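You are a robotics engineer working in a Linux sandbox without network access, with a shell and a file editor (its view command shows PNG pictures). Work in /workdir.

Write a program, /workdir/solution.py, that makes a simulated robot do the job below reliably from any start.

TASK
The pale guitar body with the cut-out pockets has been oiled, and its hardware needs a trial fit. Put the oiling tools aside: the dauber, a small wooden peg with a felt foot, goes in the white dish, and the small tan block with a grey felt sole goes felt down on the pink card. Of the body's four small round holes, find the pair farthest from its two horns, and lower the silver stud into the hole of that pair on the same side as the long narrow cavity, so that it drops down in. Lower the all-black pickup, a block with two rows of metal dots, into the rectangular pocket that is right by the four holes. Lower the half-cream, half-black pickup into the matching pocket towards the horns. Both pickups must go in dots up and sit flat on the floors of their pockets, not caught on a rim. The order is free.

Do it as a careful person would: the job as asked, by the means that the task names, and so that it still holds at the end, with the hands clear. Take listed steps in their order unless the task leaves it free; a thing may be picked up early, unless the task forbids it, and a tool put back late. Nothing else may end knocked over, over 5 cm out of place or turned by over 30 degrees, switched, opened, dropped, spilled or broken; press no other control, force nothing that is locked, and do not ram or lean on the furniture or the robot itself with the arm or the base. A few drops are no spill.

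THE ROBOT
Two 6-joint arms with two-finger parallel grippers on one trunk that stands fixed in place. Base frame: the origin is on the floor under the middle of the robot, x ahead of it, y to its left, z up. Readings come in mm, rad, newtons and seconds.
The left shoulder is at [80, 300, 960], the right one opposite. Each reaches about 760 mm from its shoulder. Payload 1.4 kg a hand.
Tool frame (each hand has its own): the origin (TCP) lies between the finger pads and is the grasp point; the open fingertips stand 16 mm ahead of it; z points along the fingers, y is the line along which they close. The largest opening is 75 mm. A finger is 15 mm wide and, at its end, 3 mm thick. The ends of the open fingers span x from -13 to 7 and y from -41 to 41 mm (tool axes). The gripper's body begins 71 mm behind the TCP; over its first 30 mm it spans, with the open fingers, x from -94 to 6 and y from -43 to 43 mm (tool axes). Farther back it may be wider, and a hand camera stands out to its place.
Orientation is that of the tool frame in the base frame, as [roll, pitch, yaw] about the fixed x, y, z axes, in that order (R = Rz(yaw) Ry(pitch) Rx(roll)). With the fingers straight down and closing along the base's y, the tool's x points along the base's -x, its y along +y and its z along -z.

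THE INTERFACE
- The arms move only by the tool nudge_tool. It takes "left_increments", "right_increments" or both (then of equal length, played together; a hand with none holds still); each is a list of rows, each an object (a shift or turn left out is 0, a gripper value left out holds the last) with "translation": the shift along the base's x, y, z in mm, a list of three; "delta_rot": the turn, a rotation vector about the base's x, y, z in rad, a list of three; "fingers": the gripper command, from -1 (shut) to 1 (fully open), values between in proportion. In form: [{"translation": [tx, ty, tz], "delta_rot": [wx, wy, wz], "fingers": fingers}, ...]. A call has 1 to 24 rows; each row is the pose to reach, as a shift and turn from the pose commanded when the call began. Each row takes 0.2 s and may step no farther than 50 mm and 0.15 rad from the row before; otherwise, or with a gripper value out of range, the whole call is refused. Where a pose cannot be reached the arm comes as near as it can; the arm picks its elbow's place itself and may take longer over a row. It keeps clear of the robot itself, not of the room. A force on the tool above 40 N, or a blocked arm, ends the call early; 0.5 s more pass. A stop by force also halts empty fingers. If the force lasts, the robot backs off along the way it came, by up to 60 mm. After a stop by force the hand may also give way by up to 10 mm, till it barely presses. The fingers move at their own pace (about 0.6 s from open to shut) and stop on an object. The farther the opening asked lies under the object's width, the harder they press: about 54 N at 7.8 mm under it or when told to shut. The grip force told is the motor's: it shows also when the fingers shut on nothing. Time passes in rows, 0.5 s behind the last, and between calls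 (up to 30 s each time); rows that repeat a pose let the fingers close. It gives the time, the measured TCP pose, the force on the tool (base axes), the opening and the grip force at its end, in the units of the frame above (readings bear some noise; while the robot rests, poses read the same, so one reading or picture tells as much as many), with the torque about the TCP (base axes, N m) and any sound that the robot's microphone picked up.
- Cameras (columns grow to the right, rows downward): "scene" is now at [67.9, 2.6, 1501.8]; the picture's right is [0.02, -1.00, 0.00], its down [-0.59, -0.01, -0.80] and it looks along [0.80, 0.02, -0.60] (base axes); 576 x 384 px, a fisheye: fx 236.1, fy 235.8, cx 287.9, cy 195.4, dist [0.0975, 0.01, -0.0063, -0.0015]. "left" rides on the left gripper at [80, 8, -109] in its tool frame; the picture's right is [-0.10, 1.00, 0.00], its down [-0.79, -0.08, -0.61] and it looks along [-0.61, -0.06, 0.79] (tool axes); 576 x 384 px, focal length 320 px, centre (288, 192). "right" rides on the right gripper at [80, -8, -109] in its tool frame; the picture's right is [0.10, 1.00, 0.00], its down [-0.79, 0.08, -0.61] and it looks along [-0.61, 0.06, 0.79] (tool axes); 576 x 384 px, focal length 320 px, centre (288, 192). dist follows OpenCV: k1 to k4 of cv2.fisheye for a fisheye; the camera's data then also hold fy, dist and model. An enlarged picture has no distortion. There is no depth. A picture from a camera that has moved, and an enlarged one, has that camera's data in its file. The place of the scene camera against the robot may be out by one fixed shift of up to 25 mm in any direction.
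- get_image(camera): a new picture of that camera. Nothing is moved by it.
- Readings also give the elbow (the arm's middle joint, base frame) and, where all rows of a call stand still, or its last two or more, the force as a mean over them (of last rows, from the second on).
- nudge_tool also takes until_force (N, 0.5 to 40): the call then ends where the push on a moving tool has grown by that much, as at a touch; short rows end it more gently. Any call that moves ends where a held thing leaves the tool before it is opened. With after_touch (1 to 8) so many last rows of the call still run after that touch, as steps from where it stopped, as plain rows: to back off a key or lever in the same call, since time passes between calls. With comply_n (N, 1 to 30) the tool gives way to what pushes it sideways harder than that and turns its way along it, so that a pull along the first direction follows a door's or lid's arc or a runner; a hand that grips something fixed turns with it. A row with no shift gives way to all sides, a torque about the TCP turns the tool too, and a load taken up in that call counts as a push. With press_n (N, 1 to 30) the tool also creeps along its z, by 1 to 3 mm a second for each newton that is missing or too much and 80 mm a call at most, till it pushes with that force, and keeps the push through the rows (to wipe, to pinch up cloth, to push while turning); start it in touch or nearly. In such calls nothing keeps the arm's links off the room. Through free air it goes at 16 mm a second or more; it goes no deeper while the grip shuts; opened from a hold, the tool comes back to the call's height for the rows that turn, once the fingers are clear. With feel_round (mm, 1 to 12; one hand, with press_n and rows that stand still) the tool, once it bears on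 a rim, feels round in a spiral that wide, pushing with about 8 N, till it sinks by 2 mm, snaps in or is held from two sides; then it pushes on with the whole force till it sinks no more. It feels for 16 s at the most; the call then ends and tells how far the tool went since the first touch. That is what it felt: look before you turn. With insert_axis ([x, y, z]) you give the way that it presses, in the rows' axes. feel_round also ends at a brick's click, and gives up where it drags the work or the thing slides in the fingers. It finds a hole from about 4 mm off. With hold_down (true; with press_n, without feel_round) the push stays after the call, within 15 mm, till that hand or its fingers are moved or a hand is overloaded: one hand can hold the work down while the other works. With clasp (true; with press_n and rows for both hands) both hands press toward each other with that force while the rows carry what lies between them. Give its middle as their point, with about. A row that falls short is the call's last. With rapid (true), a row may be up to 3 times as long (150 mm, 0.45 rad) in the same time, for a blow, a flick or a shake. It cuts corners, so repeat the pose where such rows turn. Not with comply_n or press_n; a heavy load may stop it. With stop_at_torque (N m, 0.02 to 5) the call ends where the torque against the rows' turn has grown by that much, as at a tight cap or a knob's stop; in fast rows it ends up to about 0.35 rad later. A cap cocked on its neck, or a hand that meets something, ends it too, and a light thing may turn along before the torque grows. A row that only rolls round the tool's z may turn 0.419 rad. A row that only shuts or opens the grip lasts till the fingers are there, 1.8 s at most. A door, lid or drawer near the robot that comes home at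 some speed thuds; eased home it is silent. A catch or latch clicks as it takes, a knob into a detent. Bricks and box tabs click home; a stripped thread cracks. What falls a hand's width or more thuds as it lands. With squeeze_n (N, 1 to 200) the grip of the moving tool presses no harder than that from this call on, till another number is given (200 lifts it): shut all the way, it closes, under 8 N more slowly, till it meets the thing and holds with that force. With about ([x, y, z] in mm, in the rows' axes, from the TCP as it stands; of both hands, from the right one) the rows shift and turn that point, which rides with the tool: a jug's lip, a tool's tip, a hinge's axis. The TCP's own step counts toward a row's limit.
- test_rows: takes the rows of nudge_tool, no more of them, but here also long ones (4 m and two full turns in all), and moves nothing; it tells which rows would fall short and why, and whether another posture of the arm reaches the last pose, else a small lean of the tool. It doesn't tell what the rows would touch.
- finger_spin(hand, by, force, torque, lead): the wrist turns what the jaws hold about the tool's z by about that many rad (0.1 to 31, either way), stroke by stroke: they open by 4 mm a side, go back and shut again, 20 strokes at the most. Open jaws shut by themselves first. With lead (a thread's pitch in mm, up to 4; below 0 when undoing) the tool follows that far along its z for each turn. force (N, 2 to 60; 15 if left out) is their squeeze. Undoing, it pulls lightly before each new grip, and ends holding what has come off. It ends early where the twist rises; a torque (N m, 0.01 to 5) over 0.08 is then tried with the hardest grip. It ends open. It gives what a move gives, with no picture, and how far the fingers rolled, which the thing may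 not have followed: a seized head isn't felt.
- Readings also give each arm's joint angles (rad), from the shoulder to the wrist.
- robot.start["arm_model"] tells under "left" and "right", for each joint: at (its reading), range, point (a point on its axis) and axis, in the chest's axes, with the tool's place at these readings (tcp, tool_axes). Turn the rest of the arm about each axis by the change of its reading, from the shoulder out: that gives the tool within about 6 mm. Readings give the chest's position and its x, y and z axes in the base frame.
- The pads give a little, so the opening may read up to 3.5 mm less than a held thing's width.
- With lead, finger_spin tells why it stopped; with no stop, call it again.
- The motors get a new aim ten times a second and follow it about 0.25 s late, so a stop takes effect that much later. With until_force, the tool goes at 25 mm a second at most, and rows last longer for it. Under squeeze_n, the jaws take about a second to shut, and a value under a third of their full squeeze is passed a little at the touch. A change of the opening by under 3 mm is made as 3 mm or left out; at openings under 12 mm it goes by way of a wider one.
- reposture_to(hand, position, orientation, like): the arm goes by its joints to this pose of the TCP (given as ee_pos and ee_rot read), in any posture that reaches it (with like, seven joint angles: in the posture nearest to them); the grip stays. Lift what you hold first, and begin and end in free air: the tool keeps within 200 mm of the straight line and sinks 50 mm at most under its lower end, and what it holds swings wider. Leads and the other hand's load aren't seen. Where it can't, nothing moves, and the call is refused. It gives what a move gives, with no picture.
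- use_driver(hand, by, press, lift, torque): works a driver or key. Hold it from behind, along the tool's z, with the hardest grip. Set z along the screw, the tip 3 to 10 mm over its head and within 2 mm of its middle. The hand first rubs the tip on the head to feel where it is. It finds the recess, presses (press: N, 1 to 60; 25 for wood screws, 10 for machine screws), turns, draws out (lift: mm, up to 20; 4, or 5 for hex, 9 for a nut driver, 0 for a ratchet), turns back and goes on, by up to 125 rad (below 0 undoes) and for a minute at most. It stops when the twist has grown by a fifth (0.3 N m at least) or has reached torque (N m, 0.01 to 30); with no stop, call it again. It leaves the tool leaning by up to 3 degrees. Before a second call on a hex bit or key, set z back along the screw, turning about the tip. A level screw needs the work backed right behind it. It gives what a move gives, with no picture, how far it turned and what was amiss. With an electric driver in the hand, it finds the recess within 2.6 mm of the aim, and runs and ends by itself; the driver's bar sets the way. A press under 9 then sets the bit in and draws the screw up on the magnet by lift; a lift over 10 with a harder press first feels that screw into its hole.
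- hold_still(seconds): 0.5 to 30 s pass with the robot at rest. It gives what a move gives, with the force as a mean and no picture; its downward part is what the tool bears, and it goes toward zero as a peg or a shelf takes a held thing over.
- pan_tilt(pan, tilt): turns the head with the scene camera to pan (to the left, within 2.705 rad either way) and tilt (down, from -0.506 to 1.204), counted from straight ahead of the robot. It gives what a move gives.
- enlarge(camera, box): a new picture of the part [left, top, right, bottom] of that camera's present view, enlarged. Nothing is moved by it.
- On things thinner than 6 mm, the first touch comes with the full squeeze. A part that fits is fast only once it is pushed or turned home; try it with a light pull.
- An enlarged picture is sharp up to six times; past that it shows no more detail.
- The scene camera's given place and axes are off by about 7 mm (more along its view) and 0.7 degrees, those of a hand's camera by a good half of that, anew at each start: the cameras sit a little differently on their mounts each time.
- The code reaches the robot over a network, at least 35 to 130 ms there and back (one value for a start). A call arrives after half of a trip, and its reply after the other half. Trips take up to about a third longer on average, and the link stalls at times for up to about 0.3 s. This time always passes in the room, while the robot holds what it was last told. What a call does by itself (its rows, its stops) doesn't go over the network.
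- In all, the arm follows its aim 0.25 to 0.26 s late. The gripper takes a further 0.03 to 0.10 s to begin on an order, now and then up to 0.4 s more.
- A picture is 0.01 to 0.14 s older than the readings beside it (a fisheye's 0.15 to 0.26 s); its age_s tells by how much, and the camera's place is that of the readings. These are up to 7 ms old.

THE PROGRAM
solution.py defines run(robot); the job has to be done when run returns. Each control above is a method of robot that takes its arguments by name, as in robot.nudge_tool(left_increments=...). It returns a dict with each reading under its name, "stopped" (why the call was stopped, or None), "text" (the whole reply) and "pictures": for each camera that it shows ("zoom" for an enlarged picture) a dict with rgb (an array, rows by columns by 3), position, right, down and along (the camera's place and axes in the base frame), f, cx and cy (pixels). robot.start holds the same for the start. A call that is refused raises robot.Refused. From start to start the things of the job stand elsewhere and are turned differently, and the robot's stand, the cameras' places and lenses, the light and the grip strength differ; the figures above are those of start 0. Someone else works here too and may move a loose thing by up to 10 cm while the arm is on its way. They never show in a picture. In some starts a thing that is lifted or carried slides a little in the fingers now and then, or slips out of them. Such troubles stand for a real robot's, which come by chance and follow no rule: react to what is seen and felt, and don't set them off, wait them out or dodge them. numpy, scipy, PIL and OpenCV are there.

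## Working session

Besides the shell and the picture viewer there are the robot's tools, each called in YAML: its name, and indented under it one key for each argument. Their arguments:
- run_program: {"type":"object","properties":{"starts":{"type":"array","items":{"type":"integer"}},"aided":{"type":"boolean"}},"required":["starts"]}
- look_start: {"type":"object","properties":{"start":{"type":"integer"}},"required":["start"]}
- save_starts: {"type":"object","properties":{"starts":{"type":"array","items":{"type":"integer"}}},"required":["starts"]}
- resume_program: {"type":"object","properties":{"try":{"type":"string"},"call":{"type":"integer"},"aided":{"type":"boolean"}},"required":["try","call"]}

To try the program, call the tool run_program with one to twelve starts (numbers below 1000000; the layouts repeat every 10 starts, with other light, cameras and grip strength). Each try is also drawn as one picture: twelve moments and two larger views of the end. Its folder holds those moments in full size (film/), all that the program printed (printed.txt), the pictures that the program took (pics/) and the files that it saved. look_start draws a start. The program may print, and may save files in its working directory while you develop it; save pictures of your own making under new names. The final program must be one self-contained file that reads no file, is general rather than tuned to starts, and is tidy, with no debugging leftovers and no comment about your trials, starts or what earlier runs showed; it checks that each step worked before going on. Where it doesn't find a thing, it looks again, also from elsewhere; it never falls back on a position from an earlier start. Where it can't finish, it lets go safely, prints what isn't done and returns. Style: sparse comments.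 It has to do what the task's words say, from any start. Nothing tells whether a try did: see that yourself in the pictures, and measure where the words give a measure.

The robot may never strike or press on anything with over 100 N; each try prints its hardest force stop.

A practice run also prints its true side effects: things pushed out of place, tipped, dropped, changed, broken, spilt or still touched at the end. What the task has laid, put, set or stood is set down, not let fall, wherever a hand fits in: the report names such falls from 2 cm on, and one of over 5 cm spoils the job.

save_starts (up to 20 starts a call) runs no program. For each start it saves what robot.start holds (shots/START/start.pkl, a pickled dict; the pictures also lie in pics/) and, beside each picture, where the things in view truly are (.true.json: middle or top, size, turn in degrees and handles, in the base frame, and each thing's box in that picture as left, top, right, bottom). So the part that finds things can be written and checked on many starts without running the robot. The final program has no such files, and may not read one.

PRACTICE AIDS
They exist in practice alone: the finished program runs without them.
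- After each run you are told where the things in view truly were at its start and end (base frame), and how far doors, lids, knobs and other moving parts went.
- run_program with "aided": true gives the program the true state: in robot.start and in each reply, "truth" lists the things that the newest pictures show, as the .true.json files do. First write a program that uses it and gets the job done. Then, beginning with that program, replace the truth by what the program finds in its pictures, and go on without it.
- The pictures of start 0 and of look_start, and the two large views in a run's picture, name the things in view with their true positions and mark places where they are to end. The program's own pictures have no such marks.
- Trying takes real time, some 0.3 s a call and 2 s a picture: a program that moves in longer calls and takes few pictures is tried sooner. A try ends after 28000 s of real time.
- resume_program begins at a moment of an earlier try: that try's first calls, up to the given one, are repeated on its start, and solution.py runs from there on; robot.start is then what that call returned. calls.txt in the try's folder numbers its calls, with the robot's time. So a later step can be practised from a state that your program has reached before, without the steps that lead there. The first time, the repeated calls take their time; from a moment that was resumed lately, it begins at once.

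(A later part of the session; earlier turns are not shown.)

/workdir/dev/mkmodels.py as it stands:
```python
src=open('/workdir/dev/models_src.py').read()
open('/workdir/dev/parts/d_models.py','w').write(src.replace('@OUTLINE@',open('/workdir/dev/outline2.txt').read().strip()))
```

View /workdir/runs/024_start21/obs.png

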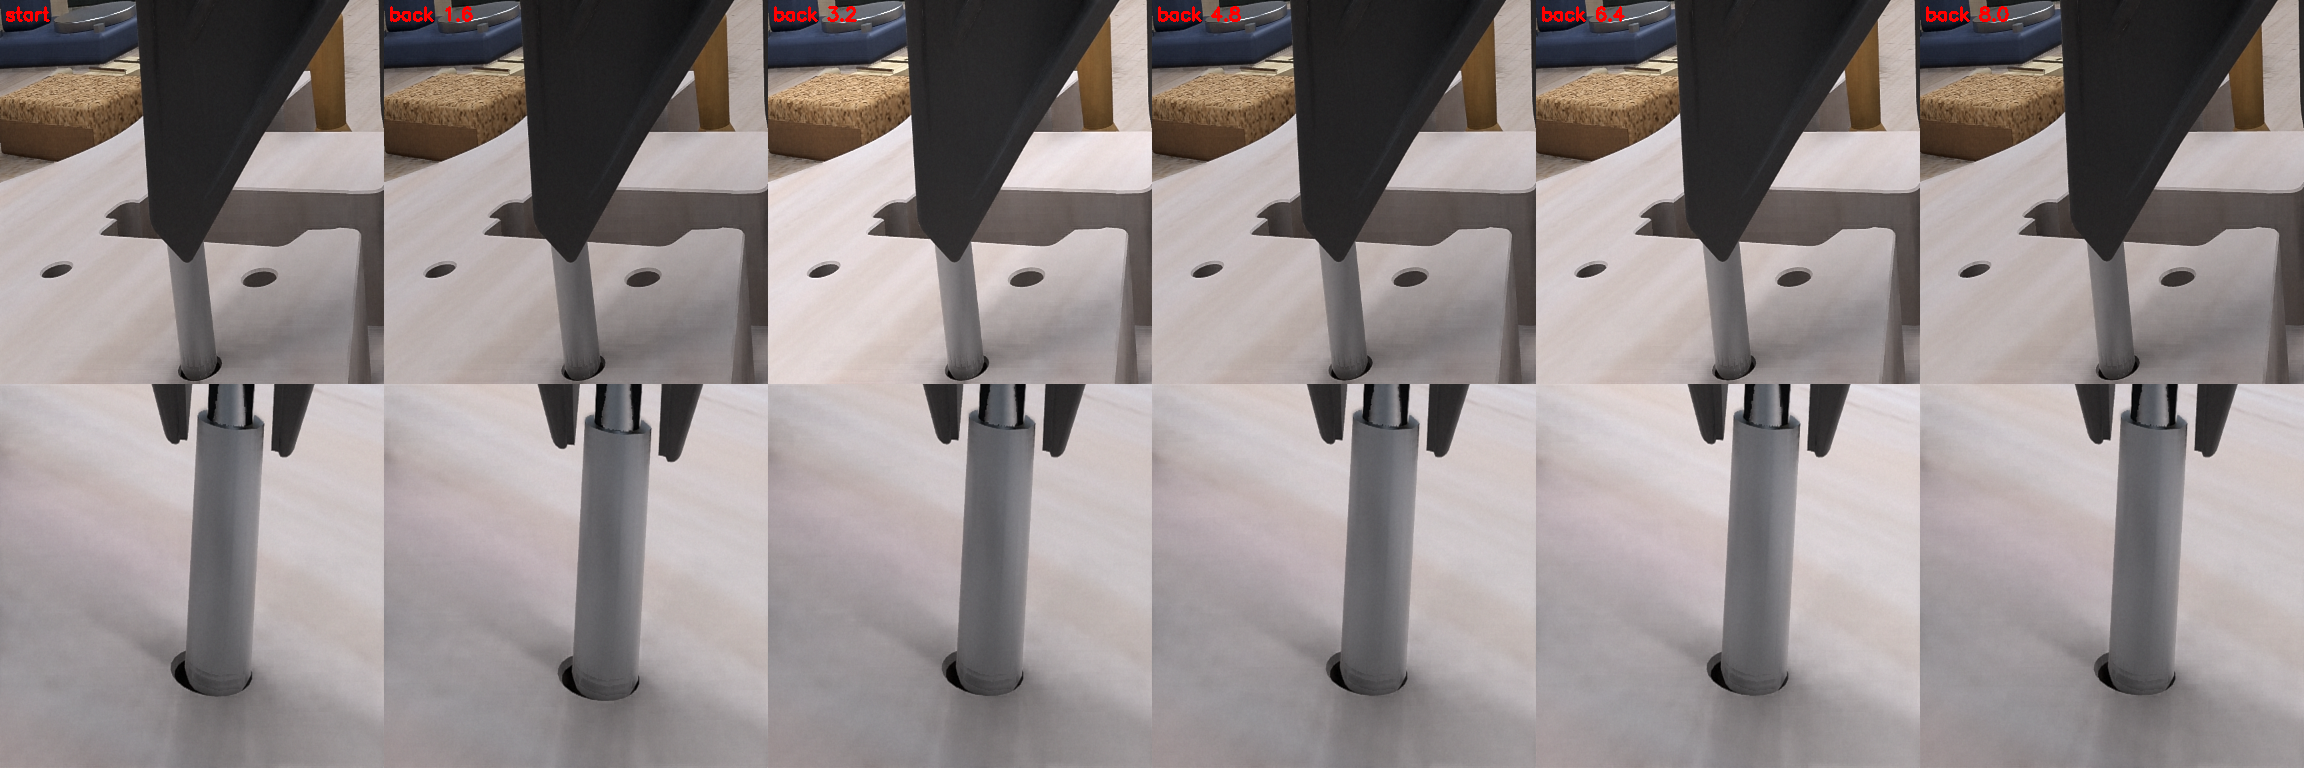

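```bash
cd /workdir/dev; ls; wc -l parts/*.py; cat build.sh; cat parts/e_arm.py
```

```text
__pycache__
ba0.pkl
ba1.pkl
ba2.pkl
ba_guitar.py
ba_guitar2.py
build.sh
cams.pkl
ex.py
exp1.py
exp2.py
exp3.py
exp4.py
exp5.py
exp6.py
exp7.py
exp8.py
eyes.pkl
finger_ba.py
fr1.py
fr2.py
fr3.py
fr4.pkl
fr4.py
fr5.py
fr6.py
kin0.py
last_solution.py
lib.py
mkmodels.py
models_src.py
mont.py
norm_guitar.py
outline.txt
outline2.txt
parts
parts_old_1
plot.py
t1.py
t2.py
t3.py
t4.py
t5.py
t6.py
t7.py
t8.py
t9.py
tracer.py
truth.pkl
vis0.py
  124 parts/a_geom.py
  185 parts/c_vision.py
  124 parts/d_models.py
  212 parts/e_arm.py
  288 parts/f_world.py
  300 parts/g_job.py
 1233 total
#!/bin/bash
cd /workdir/dev; python3 mkmodels.py
if [ "$1" = final ]; then cat parts/*.py > ../solution.py; else cat parts/*.py tracer.py > ../solution.py; fi
python3 -m pyflakes ../solution.py 2>/dev/null; python3 -c "import ast;ast.parse(open('../solution.py').read())"


# ---------------------------------------------------------------- the arms

PAD = np.array([-1.5, 0, 7.0])  # the middle of the pads' ends, where things are taken


def finger_edges(gap):
    points, directions = [], []
    for side in (1, -1):
        line = FINGER * [1, side, 1] + [0, side * gap / 2, 0]
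        for a, b, count in zip(line, line[1:], (12, 12, 2, 5, 12)):
            points.append(np.linspace(a + 0.15 * (b - a), b - 0.15 * (b - a), count))
            directions.append(np.tile(-side * unit(b - a), (count, 1)))
    points = np.vstack(points)
    return points, np.vstack(directions), np.tile(LIGHTER, (len(points), 1)).astype(float)


def hand_solids(gap):
    """The fingers and the gripper's body as convex solids in the tool's frame."""
    tip = np.vstack([FINGER[1:], [[-6, 2.8, 15.6], [-27, 6, -12], [6, 0, -12]]])
    root = np.vstack([FINGER[[0, 1, 5]], [[6, 0, -12], [6, 0, -71], [6, 25, -71], [-60, 0, -71], [-60, 25, -71]]])
    fingers = [part * [1, side, 1] + [0, side * gap / 2, 0] for side in (1, -1) for part in (tip, root)]
    return fingers + [box((-94, 6), (-43, 43), (-101, -71))]


class Arm:
    """One arm. The world's frame is the one the head camera sees; the arm learns how its readings differ from it."""

    UPPER, FORE, WRIST = 264.0, 252.2, 74.0
    WRIST_CENTRE = np.array([-43.6, 0, -166.5])
    # Errors: the base's twist, joints two to five, droop with reach, the tool's twist, and a twist that holds nearby.
    PRIOR = spread([15, 15, 4], np.array([0.3, 0.3, 1.0]) * DEG, np.array([0.4, 0.5, 0.8, 0.8, 0.2]) * DEG,
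                   [4] * 3, [3 * DEG] * 3, [2] * 3, [0.3 * DEG] * 3)
    BANDS = np.array([5, 10, 7, 6, 5, 4.5]) / 1000  # how far each joint trails its aim through friction and play
    PLAY = 0.0025  # the first joint's share of that which its reading does not show

    def __init__(self, robot, side):
        self.robot, self.side, self.state = robot, side, robot.start
        self.sign = 1 if side == "left" else -1
        self.shoulder = np.array([60.0, 300.0 * self.sign, 960.0])
        self.lens = View(robot.start["pictures"][side])
        self.told_mount = self.mount = inv(self.reading) @ self.lens.told
        self.error, self.cov = np.zeros(len(self.PRIOR)), self.PRIOR.copy()
        self.last_look = self.reading
        self.slack, self.play = np.zeros(6), 0.0
        self.calibrated = False
        self.held = self.hold = self.first_hold = None

    @property
    def reading(self):
        axes = Rotation.from_euler("xyz", self.state[self.side + "_ee_rot"]).as_matrix()
        return pose(self.state[self.side + "_ee_pos"], axes)

    @property
    def gap(self):
        return self.state[self.side + "_finger_gap"]

    @property
    def tool(self):
        return self.corrected(self.reading)

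    def azimuth(self, point):
        return bearing(point[:2] - self.shoulder[:2])

    def posture(self, reading):
        """Places and axes of the joints, and how much room the tightest of them has left (rad)."""
        centre = apply(reading, self.WRIST_CENTRE)
        azimuth = self.azimuth(centre)
        out, across = np.array([np.cos(azimuth), np.sin(azimuth), 0]), np.array([-np.sin(azimuth), np.cos(azimuth), 0])
        fingers = reading[:3, 2]
        link = unit(fingers - (fingers @ across) * across)
        shoulder, wrist = self.shoulder + 20 * out, centre - self.WRIST * link
        span = np.linalg.norm(wrist - shoulder)
        straight = (span ** 2 - self.UPPER ** 2 - self.FORE ** 2) / (2 * self.UPPER * self.FORE)
        bend = np.arccos(np.clip(straight, -1, 1))
        upper = np.arctan2((wrist - shoulder) @ out, wrist[2] - shoulder[2]) - bend * self.FORE / (self.UPPER + self.FORE)
        elbow = shoulder + self.UPPER * (np.sin(upper) * out + np.cos(upper) * UP)
        pitch = wrap(np.arctan2(link @ out, link[2]) - upper - bend) - 0.24
        hinge = np.cross(across, link)
        roll = np.arctan2(hinge @ reading[:3, 1], hinge @ reading[:3, 0])
        room = min(bend - 0.25 - 5 * max(straight - 1, 0), 2.7 - bend, 4 * (1.51 - abs(pitch)), 2.0 - abs(roll),
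                   1.35 - abs(np.arcsin(fingers @ across)), 2 * (upper + 0.6))
        return [(shoulder - 20 * out, UP), (shoulder, across), (elbow, across), (wrist, across), (centre, hinge),
                (centre, fingers)], room

    def screws(self, reading):
        """The tool's twist for a unit turn of each joint, a row to the joint."""
        return np.array([np.r_[np.cross(axis, reading[:3, 3] - point), axis] for point, axis in self.posture(reading)[0]])

    def nearness(self, reading):
        twist = twist_between(self.last_look, reading)
        return np.exp(-(np.linalg.norm(twist[:3]) + 150 * np.linalg.norm(twist[3:])) / 250)

    def arrive(self, reading):
        """Lets the error that held near the last look fade on the way to this one."""
        fade = np.r_[np.ones(17), np.full(6, min(self.nearness(reading), 0.99))]
        self.error = fade * self.error
        self.cov = np.outer(fade, fade) * self.cov + (1 - fade ** 2) * self.PRIOR
        if self.nearness(reading) < 0.999:
            loose = self.screws(reading) * np.array([[1.2], [0.3], [0.3], [0.5], [2.5], [2.5]]) / 1000
            self.cov[17:, 17:] += loose.T @ loose
        self.last_look = reading

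    def corrector(self, reading):
        """The tool's pose in the world at this reading, as a function of the errors."""
        screws, near = self.screws(reading), self.nearness(reading)
        droop = screws[1] * (np.linalg.norm(reading[:2, 3] - self.shoulder[:2]) - 500) / 100

        def corrected(error):
            base = nudged(pose(self.shoulder), error[:6]) @ pose(-self.shoulder)
            twist = np.r_[self.play, error[6:10], 0] @ screws + error[10] * droop + near * error[17:]
            return base @ nudged(reading, twist) @ pose(error[11:14], error[14:17])
        return corrected

    def corrected(self, reading):
        return self.corrector(reading)(self.error)

    def reading_for(self, T):
        reading = T
        for _ in range(3):
            reading = reading @ inv(self.corrected(reading)) @ T
        return reading

    def room(self, T):
        base = nudged(pose(self.shoulder), self.error[:6]) @ pose(-self.shoulder)
        return self.posture(inv(base) @ T @ inv(pose(self.error[11:14], self.error[14:17])))[1]

    def eased(self, T):
        """T with the fingers tilted outward as far as it takes to be in reach."""
        azimuth = self.azimuth(T[:3, 3])
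        tilts = [nudged(T, np.r_[0, 0, 0, np.sin(azimuth), -np.cos(azimuth), 0] * k * DEG) for k in range(25)]
        return max(tilts, key=lambda tilted: min(self.room(tilted), 0.2))

    def above(self, T, height):
        """T raised and drawn back along the fingers' heading, which keeps it in reach."""
        return self.eased(pose(T[:3, 3] + height * (UP - 0.6 * T[:3, 2] * [1, 1, 0]), T[:3, :3]))

    def body(self, gap):
        """Points on the fingers, the gripper and the camera, in the tool's frame."""
        camera = apply(self.mount, box((-13, 0, 13), (-13, 13), (-28, -14, 0)))
        lines = [FINGER * [1, side, 1] + [0, side * gap / 2, 0] for side in (1, -1)]
        lines += [box([6], [side * gap / 2], (15, -71)) for side in (1, -1)]
        return np.vstack([camera, *hand_solids(gap), *(along(line, 5)[0] for line in lines)])

    def send(self, poses, gap=None):
        """Plays readings to be reached as steps from the present one, and takes up each joint's slack on the way."""
        start, slack, rows = self.reading, self.slack, []
        taken_up = slack @ self.screws(start)
        for before, T in zip([start] + poses, poses):
            screws = self.screws(T)
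            limit = np.maximum(self.BANDS, np.abs(slack))
            slack = np.clip(slack + 4 * np.linalg.lstsq(screws.T, twist_between(before, T), rcond=1e-6)[0], -limit, limit)
            twist = twist_between(start, nudged(T, slack @ screws - taken_up))
            rows.append({"translation": twist[:3].tolist(), "delta_rot": twist[3:].tolist()})
            if gap is not None:
                rows[-1]["fingers"] = float(np.clip(gap / 37.5 - 1, -1, 1))
        turned = self.state[self.side + "_joint angles"][0]
        try:
            self.state = self.robot.nudge_tool(**{self.side + "_increments": rows})
        except self.robot.Refused as why:
            raise Failed(f"a move of the {self.side} arm was refused: {why}")
        play = np.clip(self.play + turned - self.state[self.side + "_joint angles"][0], -self.PLAY, self.PLAY)
        miss = twist_between(poses[-1], self.reading) + (play - self.play) * screws[0]
        doubt = spread(0.5 * self.BANDS) @ screws
        slack = slack - 0.7 * doubt @ np.linalg.solve(screws.T @ doubt + spread([0.7] * 3, [0.002] * 3), miss)
        self.slack, self.play = np.clip(slack, -1.2 * self.BANDS, 1.2 * self.BANDS), play
        if self.state["stopped"]:
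            raise Failed(f"the {self.side} arm was stopped: {self.state['stopped']}")

    def path(self, start, goal, step):
        """Readings between two, along an arc round the shoulder."""
        swing = wrap(self.azimuth(goal[:3, 3]) - self.azimuth(start[:3, 3]))

        def swung(T, angle):
            return pose(self.shoulder, angle * UP) @ pose(-self.shoulder) @ T
        twist = twist_between(start, swung(goal, -swing))
        radius = max(np.linalg.norm(T[:2, 3] - self.shoulder[:2]) for T in (start, goal))
        length = np.hypot(np.linalg.norm(twist[:3]), radius * swing)
        count = int(max(length / step, (np.linalg.norm(twist[3:]) + abs(swing)) / 0.085, 3)) + 1
        return [swung(nudged(start, s * twist), s * swing) for s in np.arange(1, count + 1) / count]

    def travel(self, *goals, step=22, gap=None):
        poses = [self.reading]
        for goal in goals:
            poses += self.path(poses[-1], goal, step)
        for first in range(1, len(poses), 24):
            shift = twist_between(poses[first - 1], self.reading)
            self.send([nudged(T, shift) for T in poses[first:first + 24]], gap)

    def move(self, *goals, **options):
        self.travel(*map(self.reading_for, goals), **options)

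    def settle(self, goal, across=1.0, height=1.5, angle=0.8 * DEG, tries=5):
        for _ in range(tries):
            miss = twist_between(self.tool, goal)
            if np.linalg.norm(miss[:2]) < across and abs(miss[2]) < height and np.linalg.norm(miss[3:]) < angle:
                return True
            self.move(nudged(self.tool, 0.8 * miss), step=8)
        return False

    def set_gap(self, gap):
        self.send([self.reading] * 2, gap)

    def check_grip(self):
        self.state = self.robot.hold_still(seconds=1.0)
        if self.held and self.gap < 2.5:
            print(f"the {self.held.name} slipped out of the fingers")
            self.held.T = self.held = None

    def park(self):
        self.travel(pose((300, 560 * self.sign, 1100), hand_axes(48 * DEG * self.sign, 35 * DEG)))
```

```bash
cd /workdir/dev; cat parts/g_job.py
```

```text
# ---------------------------------------------------------------- choosing grips

Grip = namedtuple("Grip", "cost arm tool width")
TILTS = np.arange(15, 56, 2.5) * DEG


def opening(width):
    return min(width + 18, 75)


def grips(world, heights, arms, thing, T, opened=opening):
    """The best grip on a thing at T for each arm, pair of faces and tilt of the hand."""
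    point = apply(T, thing.grip_height * UP)
    found = {}
    for arm, (angle, width, short) in itertools.product(arms, thing.grips):
        azimuth, body = arm.azimuth(point), arm.body(opened(width))
        if thing.period:
            headings = bearing(T[:, 0]) + angle + np.array([0, np.pi])
        else:
            headings = azimuth + np.arange(-60, 61, 15) * DEG
        for heading, tilt in itertools.product(headings, TILTS):
            aside = abs(wrap(heading - azimuth))
            if aside > 110 * DEG:
                continue
            tool = pose(point - short * turn(heading * UP)[:, 0], hand_axes(heading, tilt)) @ pose(-PAD)
            room = min(arm.room(tool), arm.room(raised(tool, 15)) + 0.05)
            clear = world.clearance(heights, apply(tool, body)) if room > 0.1 else -1
            if clear < 2:
                continue
            cost = 8 * max(0.45 - room, 0) + 0.4 * aside ** 2 + 2 * (tilt - 30 * DEG) ** 2 + 0.3 * max(6 - clear, 0)
            cost += 0.5 * (width > 60) + 0.02 * short
            key = arm.side, angle, short, tilt
            if key not in found or cost < found[key].cost:
                found[key] = Grip(cost, arm, tool, width)
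    return found


def pairing(picks, places):
    """The cheapest pair of grips that agree in arm, faces and tilt, with its cost."""
    pairs = [(pick.cost + places[key].cost, pick, places[key]) for key, pick in picks.items() if key in places]
    return min(pairs, key=lambda pair: pair[0], default=(np.inf, None, None))


# ---------------------------------------------------------------- the job

class Job:
    def __init__(self, robot):
        self.robot = robot
        self.world = World(robot)
        self.arms = [Arm(robot, side) for side in ("left", "right")]
        self.dauber, self.block, self.cream, self.black, self.stud, self.dish, self.card = self.world.things
        self.seats = {self.cream: NECK_POCKET, self.black: BRIDGE_POCKET, self.stud: STUD_HOLE}
        self.play = {self.cream: 3.0, self.black: 3.0, self.stud: 0.35}
        self.holders = {self.dauber: self.dish, self.block: self.card}
        self.order = [self.dauber, self.block, self.cream, self.black, self.stud]

    def goal(self, thing):
        if thing in self.seats:
            return self.world.guitar @ self.seats[thing]
        holder = self.holders[thing]
        return raised(holder.T, 2 if holder is self.card else 3.5)

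    def release_pose(self, thing, goal):
        """Where the thing is let go: the fingers have no room in a pocket or a hole."""
        return raised(goal, {self.stud: 26, self.cream: 12, self.black: 12}.get(thing, 0))

    def relays(self, thing, heights, picks, places):
        """Ways by a bare spot of the bench, where the thing can be taken anew."""
        world = self.world
        tint = world.plan.sample(world.plan.tint, world.plan.pixels(apply(inv(world.plan.told), world.grid)))
        taken = (np.abs(tint) > [0.45, 0.06, 0.08]).any(2) | (heights > BENCH + 1)
        taken = np.where(widened(np.uint8(taken), 4), TOP, 0)
        foot = np.vstack([thing.shape.points * [scale, scale, 0] for scale in (0.5, 1)])
        middle = world.guitar[1, 3]
        options = []
        for y, yaw in itertools.product(middle + np.arange(-120, 121, 30), np.arange(0, np.pi, 30 * DEG)):
            spots = (pose((x, y, BENCH), yaw * UP) for x in np.arange(560, 380, -5))
            spot = next((T for T in spots if world.clearance(taken, apply(T, foot)) > 0), None)
            if spot is not None:
                between = grips(world, heights, self.arms, thing, spot)
                first, second = pairing(picks, between), pairing(between, places)
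                options.append((first[0] + second[0], *first[1:], spot))
        return options

    def choose(self, thing):
        """Grips for taking the thing and for setting it down, and where that is, if not at its goal."""
        world = self.world
        heights = world.heights(2, but=thing)
        picks = grips(world, heights, self.arms, thing, thing.T)
        goal = self.release_pose(thing, self.goal(thing))
        options = []
        for degrees in (0, 15, -15, 30, -30, 45, -45, 60, -60, 75, -75, 90) if thing is self.block else (0,):
            turned = goal @ pose(rot=degrees * DEG * UP)
            places = grips(world, heights - 4 * (thing in self.seats), self.arms, thing, turned, lambda width: width + 8)
            cost, pick, place = pairing(picks, places)
            options.append((cost + abs(degrees) / 60, pick, place, None))
        if min(option[0] for option in options) > 3.5:
            options += [(cost + 2.5, *rest) for cost, *rest in self.relays(thing, heights, picks, places)]
        cost, pick, place, spot = min(options, key=lambda option: option[0])
        if pick is None or cost == np.inf:
            raise Failed(f"no arm can bring the {thing.name} to its place")
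        return pick, place, spot

    def cross(self, arm, goal, gap=None):
        """Takes the hand to a pose, just high enough above all that is known to stand on the way."""
        world = self.world
        heights = world.heights(12, but=arm.held)
        points = arm.body(max(arm.gap, gap or 0))
        if arm.held:
            points = np.vstack([points, apply(arm.hold, arm.held.shape.points)])
        start = arm.tool
        for level in min(start[2, 3], goal[2, 3]) + np.arange(0, 200, 8):
            ends = [arm.eased(raised(T, max(level - T[2, 3], 0))) for T in (start, goal)]
            way = [ends[0], *arm.path(*ends, 10)]
            if min(world.clearance(heights, apply(T, points)) for T in way) > 14:
                break
        if level > start[2, 3] + 3:
            arm.move(ends[0], step=20)
            arm.settle(ends[0], 8, 5, 3 * DEG, 2)
        arm.move(ends[1], gap=gap)
        if level > goal[2, 3] + 3:
            arm.move(arm.eased(goal), step=20)

    def take(self, thing, grip):
        world, arm = self.world, grip.arm
        relative = inv(thing.T) @ grip.tool

        def approach(height):
            return arm.above(thing.T @ relative, height)

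        def sight(reach):
            return world.sight_thing(arm, thing, world.hand_view(arm, apply(thing.T, 1.2 * thing.shape.points)), reach)
        self.cross(arm, approach(55), opening(grip.width))
        world.sight_guitar(arm, [world.hand_view(arm)])
        if not sight(12):
            raise Failed(f"the {thing.name} is not where it was")
        arm.settle(approach(22), 2, 3, tries=3)
        if not sight(5):
            raise Failed(f"the {thing.name} is not where it was")
        arm.move(approach(4), step=8)
        sight(3)
        if not arm.settle(approach(0), 1.0, 1.2) and not arm.settle(approach(0), 2.5, 3, 2 * DEG, 1):
            raise Failed(f"the fingers do not get round the {thing.name}")
        hold = inv(arm.tool) @ thing.T
        arm.set_gap(0)
        if not -5 < arm.gap - grip.width < 2.5:
            arm.set_gap(opening(grip.width))
            raise Failed(f"the fingers did not close on the {thing.name}")
        arm.held = thing
        arm.hold = arm.first_hold = pose((0, -apply(hold, thing.grip_height * UP)[1], 0)) @ hold

    def look(self, arm, goal):
        """Measures the held thing against the fingers, and the hand against the guitar if that is in view."""
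        world, thing = self.world, arm.held
        points = np.vstack([apply(T, thing.shape.points) for T in (arm.tool @ arm.hold, goal)])
        views = [world.hand_view(arm), world.hand_view(arm, points)]
        world.sight_held(arm, views[1])
        seen = world.sight_guitar(arm, views)
        thing.T = arm.tool @ arm.hold
        return seen

    def insert(self, arm, goal, width):
        """Steers the held thing over its opening by sight, and lowers it in as far as the fingers allow."""
        thing = arm.held
        mouth = raised(goal, TOP - goal[2, 3])
        depth = min(apply(mouth @ inv(arm.hold), arm.body(width + 10))[:, 2].min() - TOP - 2.5, 15)
        tolerance = 0.2 * self.play[thing] + 0.55
        sightline = unit((arm.tool @ arm.mount)[:3, 2] * [1, 1, 0])
        offsets = iter((-1.3, 1.3, 0, -2.6, 2.6))  # sight is least sure along its own line
        aim, pushes = mouth, 0
        for _ in range(45):
            if not self.look(arm, mouth):
                raise Failed("the guitar body is not where it was")
            miss, over = twist_between(thing.T, aim), thing.T[2, 3] - TOP
            inside = over < -2.5 and lean_of(thing.T) < 4 * DEG
            if inside and (over < 2 - depth or pushes > 2 and over < -4):
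                return
            skew = np.linalg.norm(miss[3:]) > 1.2 * DEG
            if pushes > (3 if inside else 1) or (over < -2.5 and not inside):
                offset = next(offsets, None)
                if offset is None:
                    break
                arm.settle(raised(arm.tool, 8 - over), 6, 3, 5 * DEG)
                aim, pushes = pose(offset * sightline) @ mouth, 0
            elif pushes or inside or (over < 5 and np.linalg.norm(miss[:2]) < tolerance and not skew):
                arm.move(raised(arm.tool, -min(over + (depth if inside else 4.5), 9)))
                pushes += 1
            else:
                step = 0.8 * np.r_[miss[:2], max(over - 8, 3) - over, miss[3:] * skew]
                arm.move(nudged(thing.T, step) @ inv(arm.hold))
        raise Failed(f"the {thing.name} does not go into its place")

    def set_down(self, arm, goal):
        """Lowers the held thing till it stands."""
        def height():
            return (arm.tool @ arm.hold)[2, 3] - goal[2, 3]
        arm.settle(raised(goal, max(height() - 12, 6)) @ inv(arm.hold), 2, 4, tries=3)
        for _ in range(8):
            before = height()
            if before < 0:
                return
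            arm.move(raised(goal, max(before - 25, -1.5) if before < 9 else 5) @ inv(arm.hold), step=8)
            if height() < 3 and before - height() < 0.7:
                return
        raise Failed(f"the {arm.held.name} does not go down")

    def put(self, grip, spot=None):
        """Brings the held thing to its goal, or to the given spot, and lets it go."""
        world, arm, thing = self.world, grip.arm, grip.arm.held
        holder = self.holders.get(thing) if spot is None else None
        seated = spot is None and holder is None
        goal = self.goal(thing) if spot is None else spot
        spin = wrap(bearing((grip.tool @ arm.hold)[:, 0]) - bearing(goal[:, 0]))
        goal = goal @ pose(rot=(np.round(spin / np.pi) * np.pi if thing.period and not holder else spin) * UP)
        rim = TOP if seated else BENCH + DISH_HEIGHT if holder is self.dish else goal[2, 3]
        mouth = raised(goal, rim - goal[2, 3])
        self.cross(arm, arm.above(mouth @ inv(arm.hold), 18))
        if seated:
            self.insert(arm, goal, grip.width)
        else:
            self.look(arm, mouth)
            if holder:
                if not world.sight_thing(arm, holder, world.hand_view(arm), 15):
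                    raise Failed(f"the {holder.name} is not where it was")
                goal = pose(self.goal(thing)[:3, 3], goal[:3, :3])
            self.set_down(arm, goal)
        self.let_go(arm, goal)
        if seated:
            world.sight_seated(arm, thing, self.play[thing])

    def let_go(self, arm, T):
        arm.set_gap(min(arm.gap + 12, 75))
        arm.held.T, arm.held = T, None
        arm.move(arm.above(arm.tool, 25), step=10)

    def put_back(self, grip, origin):
        arm = grip.arm
        try:
            self.cross(arm, raised(origin, 18) @ inv(arm.hold))
            self.set_down(arm, origin)
        except Failed as why:
            print(why)
            arm.check_grip()
        if arm.held:
            self.let_go(arm, origin)

    def attempt(self, thing):
        pick, place, spot = self.choose(thing)
        arm = pick.arm
        try:
            if not arm.calibrated:
                self.world.calibrate(arm)
            self.take(thing, pick)
            origin = thing.T
            self.put(place, spot)
        except Failed as why:
            print(why)
            arm.check_grip()
            if arm.held:
                self.put_back(pick, origin)
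        arm.move(arm.above(arm.tool, 50), step=15)
        arm.park()

    def in_place(self, thing):
        if thing.T is None or self.holders.get(thing, thing).T is None:
            return False
        miss = inv(self.goal(thing)) @ thing.T
        across, height = (self.play[thing] + 3, 2.5) if thing in self.seats else (14, 5)
        return np.linalg.norm(miss[:2, 3]) < across and abs(miss[2, 3]) < height and lean_of(miss) < 4 * DEG

    def work(self):
        for arm in self.arms:
            arm.travel(pose(arm.reading[:3, 3] + [-15, 0, 110], arm.reading[:3, :3]))
            arm.park()
        tries = dict.fromkeys(self.order, 6)
        while True:
            self.world.review(self.seats)
            thing = next((thing for thing in self.order if tries[thing] and not self.in_place(thing)), None)
            if thing is None:
                return
            if thing.T is None or self.holders.get(thing, thing).T is None:
                tries[thing] = max(tries[thing] - 3, 0)
                continue
            tries[thing] -= 1
            try:
                self.attempt(thing)
            except Failed as why:
                print(why)


def run(robot):
    job = Job(robot)
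    try:
        job.work()
    except Failed as why:
        print(why)
    undone = [thing.name for thing in job.order if not job.in_place(thing)]
    print("Not in place: " + ", ".join(undone) if undone else "Everything is in place.")
```

```bash
cd /workdir/dev; cat parts/f_world.py; cat exp8.py
```

```text
# ---------------------------------------------------------------- what stands where

class World:
    """The bench as the head camera and the hand cameras see it."""

    CORNER, CELLS = np.array([320.0, -740.0]), (300, 740)  # the mapped area, 2 mm to the cell

    def __init__(self, robot):
        self.robot = robot
        self.things = make_things()
        self.dish = self.things[5]
        self.guitar = self.lens = self.plan = None
        self.eye_error = np.eye(4)
        cells = np.indices(self.CELLS).transpose(1, 2, 0)
        self.grid = np.dstack([self.CORNER + 2.0 * cells, np.full(self.CELLS, BENCH)])

    def ground(self, points):
        cell = np.clip(apply(inv(self.guitar), points)[..., :2] + 250.5, 0, 499).astype(int)
        return RELIEF[cell[..., 0], cell[..., 1]]

    def heights(self, margin, but=None):
        """Height map of the guitar and the known things, widened by the margin."""
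        heights = self.ground(self.grid)
        for thing in self.things:
            if thing.T is not None and thing is not but:
                points = apply(thing.T, thing.shape.points)
                corners = ((points[:, :2] - self.CORNER)[:, ::-1] / 2).round().astype(np.int32)
                patch = cv2.fillConvexPoly(np.zeros_like(heights), cv2.convexHull(corners), points[:, 2].max())
                heights = np.maximum(heights, patch)
        return widened(heights, margin / 2)

    def cell(self, points):
        cell = np.clip((points[..., :2] - self.CORNER) / 2 + 0.5, 0, np.array(self.CELLS) - 1).astype(int)
        return cell[..., 0], cell[..., 1]

    def clearance(self, heights, points):
        return (points[..., 2] - heights[self.cell(points)]).min()

    def guitar_model(self, view, T):
        tall = [apply(thing.T, thing.shape.points) for thing in self.things if thing.T is not None]
        hidden = view.cover([apply(T @ inv(self.guitar), points) for points in tall if points[:, 2].max() > TOP + 3])
        return Edges(view, T, *GUITAR_EDGES, hidden)

    def model(self, thing, near):
        """A thing's edges, less those that the guitar or other things hide while it stands near that pose."""
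        def edges(view, T):
            points, directions, shades = thing.shape.outline(view, T)
            camera = T @ inv(near)
            eye, at = inv(camera)[:3, 3], apply(near, points)
            rays = at[:, None] + unit(eye - at)[:, None] * np.arange(5.0, 120, 4)[:, None]
            seen = (self.ground(rays) < rays[..., 2] + 1).all(1)
            if self.dish.T is not None and thing is not self.dish:
                wall = np.abs(np.linalg.norm(rays[..., :2] - self.dish.T[:2, 3], axis=2) - 35) < 3
                seen &= ~(wall & (rays[..., 2] < BENCH + DISH_HEIGHT)).any(1)
            distance = np.linalg.norm((near[:3, 3] - eye)[:2])
            before = [apply(camera @ other.T, other.shape.points) for other in self.things
                      if other.T is not None and other is not thing and other.grips
                      and (np.linalg.norm((other.T[:3, 3] - eye)[:2]) < distance - 15 or other.T[2, 3] > near[2, 3] + 1)]
            return Edges(view, T, points[seen], directions[seen], shades[seen], view.cover(before))
        return edges

    # ---- head camera

    def aim_head(self, pan):
        self.robot.pan_tilt(pan=pan, tilt=0.8)
        self.lens = self.robot.get_image(camera="scene")["pictures"]["scene"]

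    def head_view(self, centre, reach):
        """Enlarged picture of the head camera round a point."""
        lens = self.lens
        eye = View(lens).told @ self.eye_error
        seen = apply(inv(eye), centre)
        K = np.array([[lens["f"], 0, lens["cx"]], [0, lens["fy"], lens["cy"]], [0, 0, 1]])
        middle = cv2.fisheye.distortPoints((seen[:2] / seen[2]).reshape(1, 1, 2), K, np.array(lens["dist"]))[0, 0]
        half = max(1.05 * lens["f"] * reach / np.linalg.norm(seen), 36)
        middle = np.clip(middle, half, np.array(lens["rgb"].shape[1::-1]) - half)
        reply = self.robot.enlarge(camera="scene", box=[int(v) for v in np.r_[middle - half, middle + half]])
        return View(reply["pictures"]["zoom"])

    def take_tiles(self):
        return [self.head_view(np.array([580.0, y, BENCH]), 270) for y in (-150, 150, -480, 480)]

    def plan_view(self, tiles):
        """The tiles joined into one picture that looks straight down, a millimetre of bench to the pixel."""
        eye = tiles[0].told @ self.eye_error
        rows, columns = np.indices((2 * self.CELLS[0] + 60, 2 * self.CELLS[1]))
        points = np.dstack([self.CORNER[0] + rows, self.CORNER[1] + columns, np.full(rows.shape, BENCH)])
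        seen = apply(inv(eye), points)
        total, weights = 0, 1e-6
        for tile in tiles:
            pixels = tile.pixels(seen)
            weight = np.clip(np.minimum(pixels, tile.size - 1 - pixels).min(-1), 0, None)[..., None] ** 4
            total, weights = total + weight * tile.sample(tile.rgb, pixels), weights + weight
        cy, cx = eye[:2, 3] - self.CORNER + 0.5
        view = View({"rgb": total / weights + 0.5, "f": eye[2, 3] - BENCH, "cx": cx, "cy": cy, "position": eye[:3, 3],
                     "right": [0, 1, 0], "down": [1, 0, 0], "along": [0, 0, -1]})
        logs = np.log(cv2.GaussianBlur(view.rgb.astype(np.float32), (0, 0), 0.8) + 8)
        tint = np.dstack([logs[..., 1], logs[..., 0] - logs[..., 1], logs[..., 2] - logs[..., 1]])
        view.tint = tint - np.median(tint[140:420:4, 140:-140:4], (0, 1))
        return view

    def match_guitar(self, plan):
        """Rough pose of the guitar, from sliding and turning its outline over the plan view."""
        cells = self.grid[::2, ::2] + [0, 0, TOP - BENCH]
        light = plan.sample(cv2.GaussianBlur(plan.tint[..., 0], (0, 0), 4), plan.pixels(apply(inv(plan.told), cells)))
        slope = np.dstack(np.gradient(light))
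        slope = cv2.GaussianBlur(slope / (np.linalg.norm(slope, axis=2, keepdims=True) + 0.03), (0, 0), 1.2)
        slope = np.pad(slope, ((60, 60), (60, 60), (0, 0)))
        matches = []
        for yaw in np.arange(0, 360, 4) * DEG:
            points, directions = (part @ turn(yaw * UP).T for part in GUITAR_EDGES[:2])
            pattern = np.zeros((121, 121, 2), np.float32)
            np.add.at(pattern, tuple((points[:, :2].T / 4 + 60.5).astype(int)), np.cross(directions, UP)[:, :2])
            merit = cv2.matchTemplate(slope, pattern, cv2.TM_CCORR)
            matches.append((merit.max(), pose(cells[np.unravel_index(merit.argmax(), merit.shape)], yaw * UP)))
        return max(matches, key=lambda match: match[0])[1]

    def survey(self):
        """Looks over the whole bench. The guitar, level and of known size, also corrects the camera's place."""
        tiles = self.take_tiles()
        eye = tiles[0].told @ self.eye_error
        camera, shift = (1, 3) if self.plan is None else (0.02, 10)
        prior = spread([20 * camera] * 3, [0.7 * DEG * camera] * 3, [shift, shift, 0.01, 1e-5, 1e-5, 4 * DEG])
        for anew in (self.plan is None, True):
            if anew:
                self.guitar = self.match_guitar(self.plan_view(tiles))
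            found = fit(tiles[:2], self.guitar_model, lambda x: inv(nudged(eye, x[:6])) @ nudged(self.guitar, x[6:]),
                        prior, [14, 14, 10, 10, 8, 6, 4, 3, 2])
            if found.share > 0.7:
                break
        else:
            raise Failed("the guitar body is not to be seen")
        self.eye_error = inv(tiles[0].told) @ nudged(eye, found.x[:6])
        self.guitar = nudged(self.guitar, found.x[6:])
        self.plan = self.plan_view(tiles)

    def candidates(self, thing, count):
        """Poses at which the plan view has the thing's colours, the likeliest first."""
        plan, step = self.plan, 1 if thing.foot < 10 else 2
        likeness = {tint: np.exp(-0.5 * (((plan.tint - np.float32(TINTS[tint][0])) / np.float32(TINTS[tint][1])) ** 2).sum(2))
                    for _, tint, _ in thing.probes}
        spots = np.dstack([self.grid[..., :2], widened(self.ground(self.grid), thing.foot / 2)])[::step, ::step]
        seen = apply(inv(plan.told), spots).astype(np.float32)
        turns = [turn(yaw * UP) for yaw in np.arange(0, max(thing.period, DEG), 15 * DEG)]
        merit = np.zeros((len(turns), *spots.shape[:2]), np.float32)
        for (k, R), (points, tint, weight) in itertools.product(enumerate(turns), thing.probes):
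            for offset in np.float32(points @ R.T @ plan.told[:3, :3]):
                merit[k] += weight / len(points) * plan.sample(likeness[tint], plan.pixels(seen + offset))
        best, found = merit.max(0), []
        for _ in range(count):
            at = np.unravel_index(best.argmax(), best.shape)
            found.append((best[at], pose(spots[at], turns[merit[(slice(None), *at)].argmax()])))
            best[np.linalg.norm(spots[..., :2] - spots[at][:2], axis=2) < 20] = -1
        return found

    def refine(self, thing, T, view, eye, reach=6):
        """The thing's pose on its support near T, and the share of its edges that the view shows there."""
        scale = view.f / np.linalg.norm(T[:3, 3] - eye[:3, 3])
        prior = spread([reach, reach, 0.1], [1e-4, 1e-4, 8 * DEG if thing.period else 1e-4])
        found = fit([view], self.model(thing, T), lambda x: inv(eye) @ nudged(T, x), prior, [6, 6, 4, 4, 3, 2],
                    (int(reach * scale) + 2, 2))
        return nudged(T, found.x), found.share * (found.hits > 12)

    def inspect(self, thing, T):
        view = self.head_view(T[:3, 3], 90)
        return self.refine(thing, T, view, view.told @ self.eye_error)

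    def search(self, thing):
        rated = []
        for merit, T in self.candidates(thing, 5):
            T, share = self.refine(thing, T, self.plan, self.plan.told)
            if merit > 0.2 and share > 0.4:
                rated.append((merit + 2 * share, T))
        rated.sort(key=lambda entry: -entry[0])
        return self.confirm(thing, [T for _, T in rated], 0.6)

    def confirm(self, thing, guesses, least=0.7):
        """Sets the thing's pose by the first guess that a close look bears out."""
        thing.T = None
        for guess in guesses:
            T, share = self.inspect(thing, guess)
            if share > least:
                thing.T = T
                return True
        return False

    def review(self, seats):
        """Finds each thing where it was or belongs, else anywhere on the bench, also with the head turned aside."""
        missing = list(self.things)
        for pan in (0.0, 0.3, -0.3):
            self.aim_head(pan)
            try:
                self.survey()
            except Failed as why:
                print(why)
                continue
            for thing in list(missing):
                guesses = [thing.T] if thing.T is not None else []
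                seat = [self.guitar @ seats[thing]] if thing in seats else []
                if self.confirm(thing, guesses) or self.search(thing) or self.confirm(thing, seat):
                    missing.remove(thing)
            if not missing:
                break
        for thing in missing:
            print(f"the {thing.name} is not to be seen")
            thing.T = None

    # ---- hand cameras

    def hand_view(self, arm, points=None):
        """A picture of the hand's camera, enlarged round the points if there are any."""
        if points is None:
            view = View(self.robot.get_image(camera=arm.side)["pictures"][arm.side])
        else:
            pixels = arm.lens.pixels(apply(inv(arm.tool @ arm.mount), points))
            low, high = pixels.min(0), pixels.max(0)
            half = arm.lens.size / 2 * np.clip(((high - low + 36) / arm.lens.size).max(), 0.2, 1)
            middle = np.clip((low + high) / 2, half, arm.lens.size - half)
            reply = self.robot.enlarge(camera=arm.side, box=[int(v) for v in np.r_[middle - half, middle + half]])
            view = View(reply["pictures"]["zoom"])
        view.hidden = view.cover([apply(inv(arm.mount), solid) for solid in hand_solids(arm.gap)], int(view.f / 120))
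        return view

    def sight(self, arm, views, model, T, prior, reach, rolls=(0,)):
        """Fits a model standing near T together with the arm's errors. Returns its pose, or None if it isn't there."""
        reading = views[0].told @ inv(arm.told_mount)
        arm.arrive(reading)
        corrected, n = arm.corrector(reading), len(arm.error)
        starts = [np.r_[np.zeros(14), roll * arm.mount[:3, 2], np.zeros(n - 11)] for roll in rolls]
        reaches = [12, 12, 8] * (len(rolls) > 1) + [8, 8, 6, 4, 4, 3, 2]
        found = max((fit(views, model, lambda x: inv(corrected(arm.error + x[:n]) @ arm.mount) @ nudged(T, x[n:]),
                         block_diag(arm.cov, prior), reaches, (reach, 3), start) for start in starts),
                    key=lambda result: result.hits)
        if found.share < 0.55 or found.hits < 25:
            return None
        arm.error, arm.cov = arm.error + found.x[:n], found.cov[:n, :n]
        return nudged(T, found.x[n:])

    def sight_guitar(self, arm, views, reach=18, rolls=(0,)):
        prior = spread([0.2] * 3, [0.05 * DEG] * 3)
        return self.sight(arm, views, self.guitar_model, self.guitar, prior, reach, rolls) is not None

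    def sight_thing(self, arm, thing, view, reach):
        prior = spread([reach / 2, reach / 2, 0.5], [0.2 * DEG, 0.2 * DEG, 6 * DEG if thing.period else 1e-4])
        distance = np.linalg.norm(thing.T[:3, 3] - (arm.tool @ arm.mount)[:3, 3])
        T = self.sight(arm, [view], self.model(thing, thing.T), thing.T, prior, int(reach * view.f / distance))
        if T is not None:
            thing.T = pose([*T[:2, 3], thing.T[2, 3]], turn_between(thing.T, T)[2] * UP) @ pose(rot=thing.T[:3, :3])
        return T is not None

    def sight_held(self, arm, view):
        """Measures how the thing lies in the fingers: between the pads it can only slide and swing."""
        thing, pivot = arm.held, pose(PAD)
        own = inv(pivot) @ arm.first_hold
        prior = spread([2, 0.5, 2], np.array([1.2, 2, 1.2]) * DEG)
        found = fit([view], self.model(thing, arm.tool @ arm.hold), lambda x: inv(arm.mount) @ nudged(pivot, x) @ own,
                    prior, [10, 10, 8, 6, 4, 4, 3, 2], (int(8 * view.f / 140), 3), twist_between(pivot, arm.hold @ inv(own)))
        if found.share < 0.5 or found.hits < 25:
            raise Failed(f"the {thing.name} does not lie in the fingers as it should")
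        arm.hold = nudged(pivot, found.x) @ own
        thing.T = arm.tool @ arm.hold

    def sight_seated(self, arm, thing, play):
        """Measures how high and how level a thing lies in an opening that leaves it so much play."""
        view = self.hand_view(arm, apply(thing.T, 1.3 * thing.shape.points))
        self.sight_guitar(arm, [self.hand_view(arm), view])
        prior = spread([play, play, 3], [play * DEG] * 3)
        thing.T = self.sight(arm, [view], self.model(thing, thing.T), thing.T, prior, int(view.f / 30))

    def calibrate(self, arm):
        """Finds the hand's camera against its own fingers, then the arm's errors against the guitar."""
        offset = self.guitar[:3, 3] - arm.shoulder
        at = arm.shoulder + unit(offset * [1, 1, 0]) * min(np.linalg.norm(offset[:2]) - 150, 470)
        for height in (110, 80, 140):
            arm.move(arm.eased(pose([*at[:2], TOP + height], hand_axes(arm.azimuth(at), 25 * DEG))), gap=75)
            view = self.hand_view(arm)
            hidden, view.hidden = view.hidden, np.zeros_like(view.hidden)
            edges = finger_edges(arm.gap)
            found = fit([view], lambda v, T: Edges(v, T, *edges), lambda x: inv(nudged(arm.told_mount, x)),
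                        spread([5] * 3, [0.4 * DEG] * 3), [20, 20, 14, 10, 8, 6, 4, 3, 2], (20, 2))
            if found.share > 0.6:
                arm.mount, view.hidden = nudged(arm.told_mount, found.x), hidden
                if self.sight_guitar(arm, [view], 66, np.arange(-2, 3) * 3 * DEG):
                    arm.calibrated = True
                    return
        raise Failed(f"the {arm.side} hand's camera does not find its bearings")
def run(robot):
    s=robot.start
    class R: pass
    st=dict(s);st['pictures']={k:robot.get_image(camera=k)['pictures'][k] for k in ('left','right')}
    robot.start.update(st)
    L,Rr=Arm(robot,'left'),Arm(robot,'right')
    tip=Rr.reading[:3,3]+[4,3,-36]
    h=-55*DEG;d=np.array([np.cos(h),np.sin(h),0])
    goal=pose(tip-75*d+45*UP,hand_axes(h,42*DEG))
    L.travel(raised(goal,50),goal)
    ims=[]
    def shot(tag):
        row=[]
        for arm,half in ((L,32),(Rr,40)):
            eye=arm.reading@arm.told_mount
            u=arm.lens.pixels(apply(inv(eye),tip+10*UP))
            if arm is L: half=48
            p=robot.enlarge(camera=arm.side,box=[int(v) for v in np.r_[u-half,u+half]])['pictures']['zoom']
            row.append(cv2.resize(p['rgb'][::-1,::-1,::-1],(384,384)))
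        im=np.vstack(row);cv2.putText(im,tag,(5,20),0,.6,(0,0,255),2);ims.append(im)
    out=np.array([np.cos(35*DEG),np.sin(35*DEG),0])
    p0=Rr.reading[:3,3]
    def go(v):
        Rr.state=robot.nudge_tool(right_increments=[{'translation':(np.array(v)*k/3).tolist()} for k in (1,2,3)])
        d=Rr.reading[:3,3]-p0;print(np.round(v,1),'along %.2f across %.2f z %.2f'%(d@out,d@np.cross(UP,out),d[2]),Rr.state['right_contact_force'])
    shot('start')
    for k in range(10):
        go(-0.8*out)
        if k%2: shot('back %.1f'%(0.8*(k+1)))
    cv2.imwrite('obs.png',np.hstack(ims))
```

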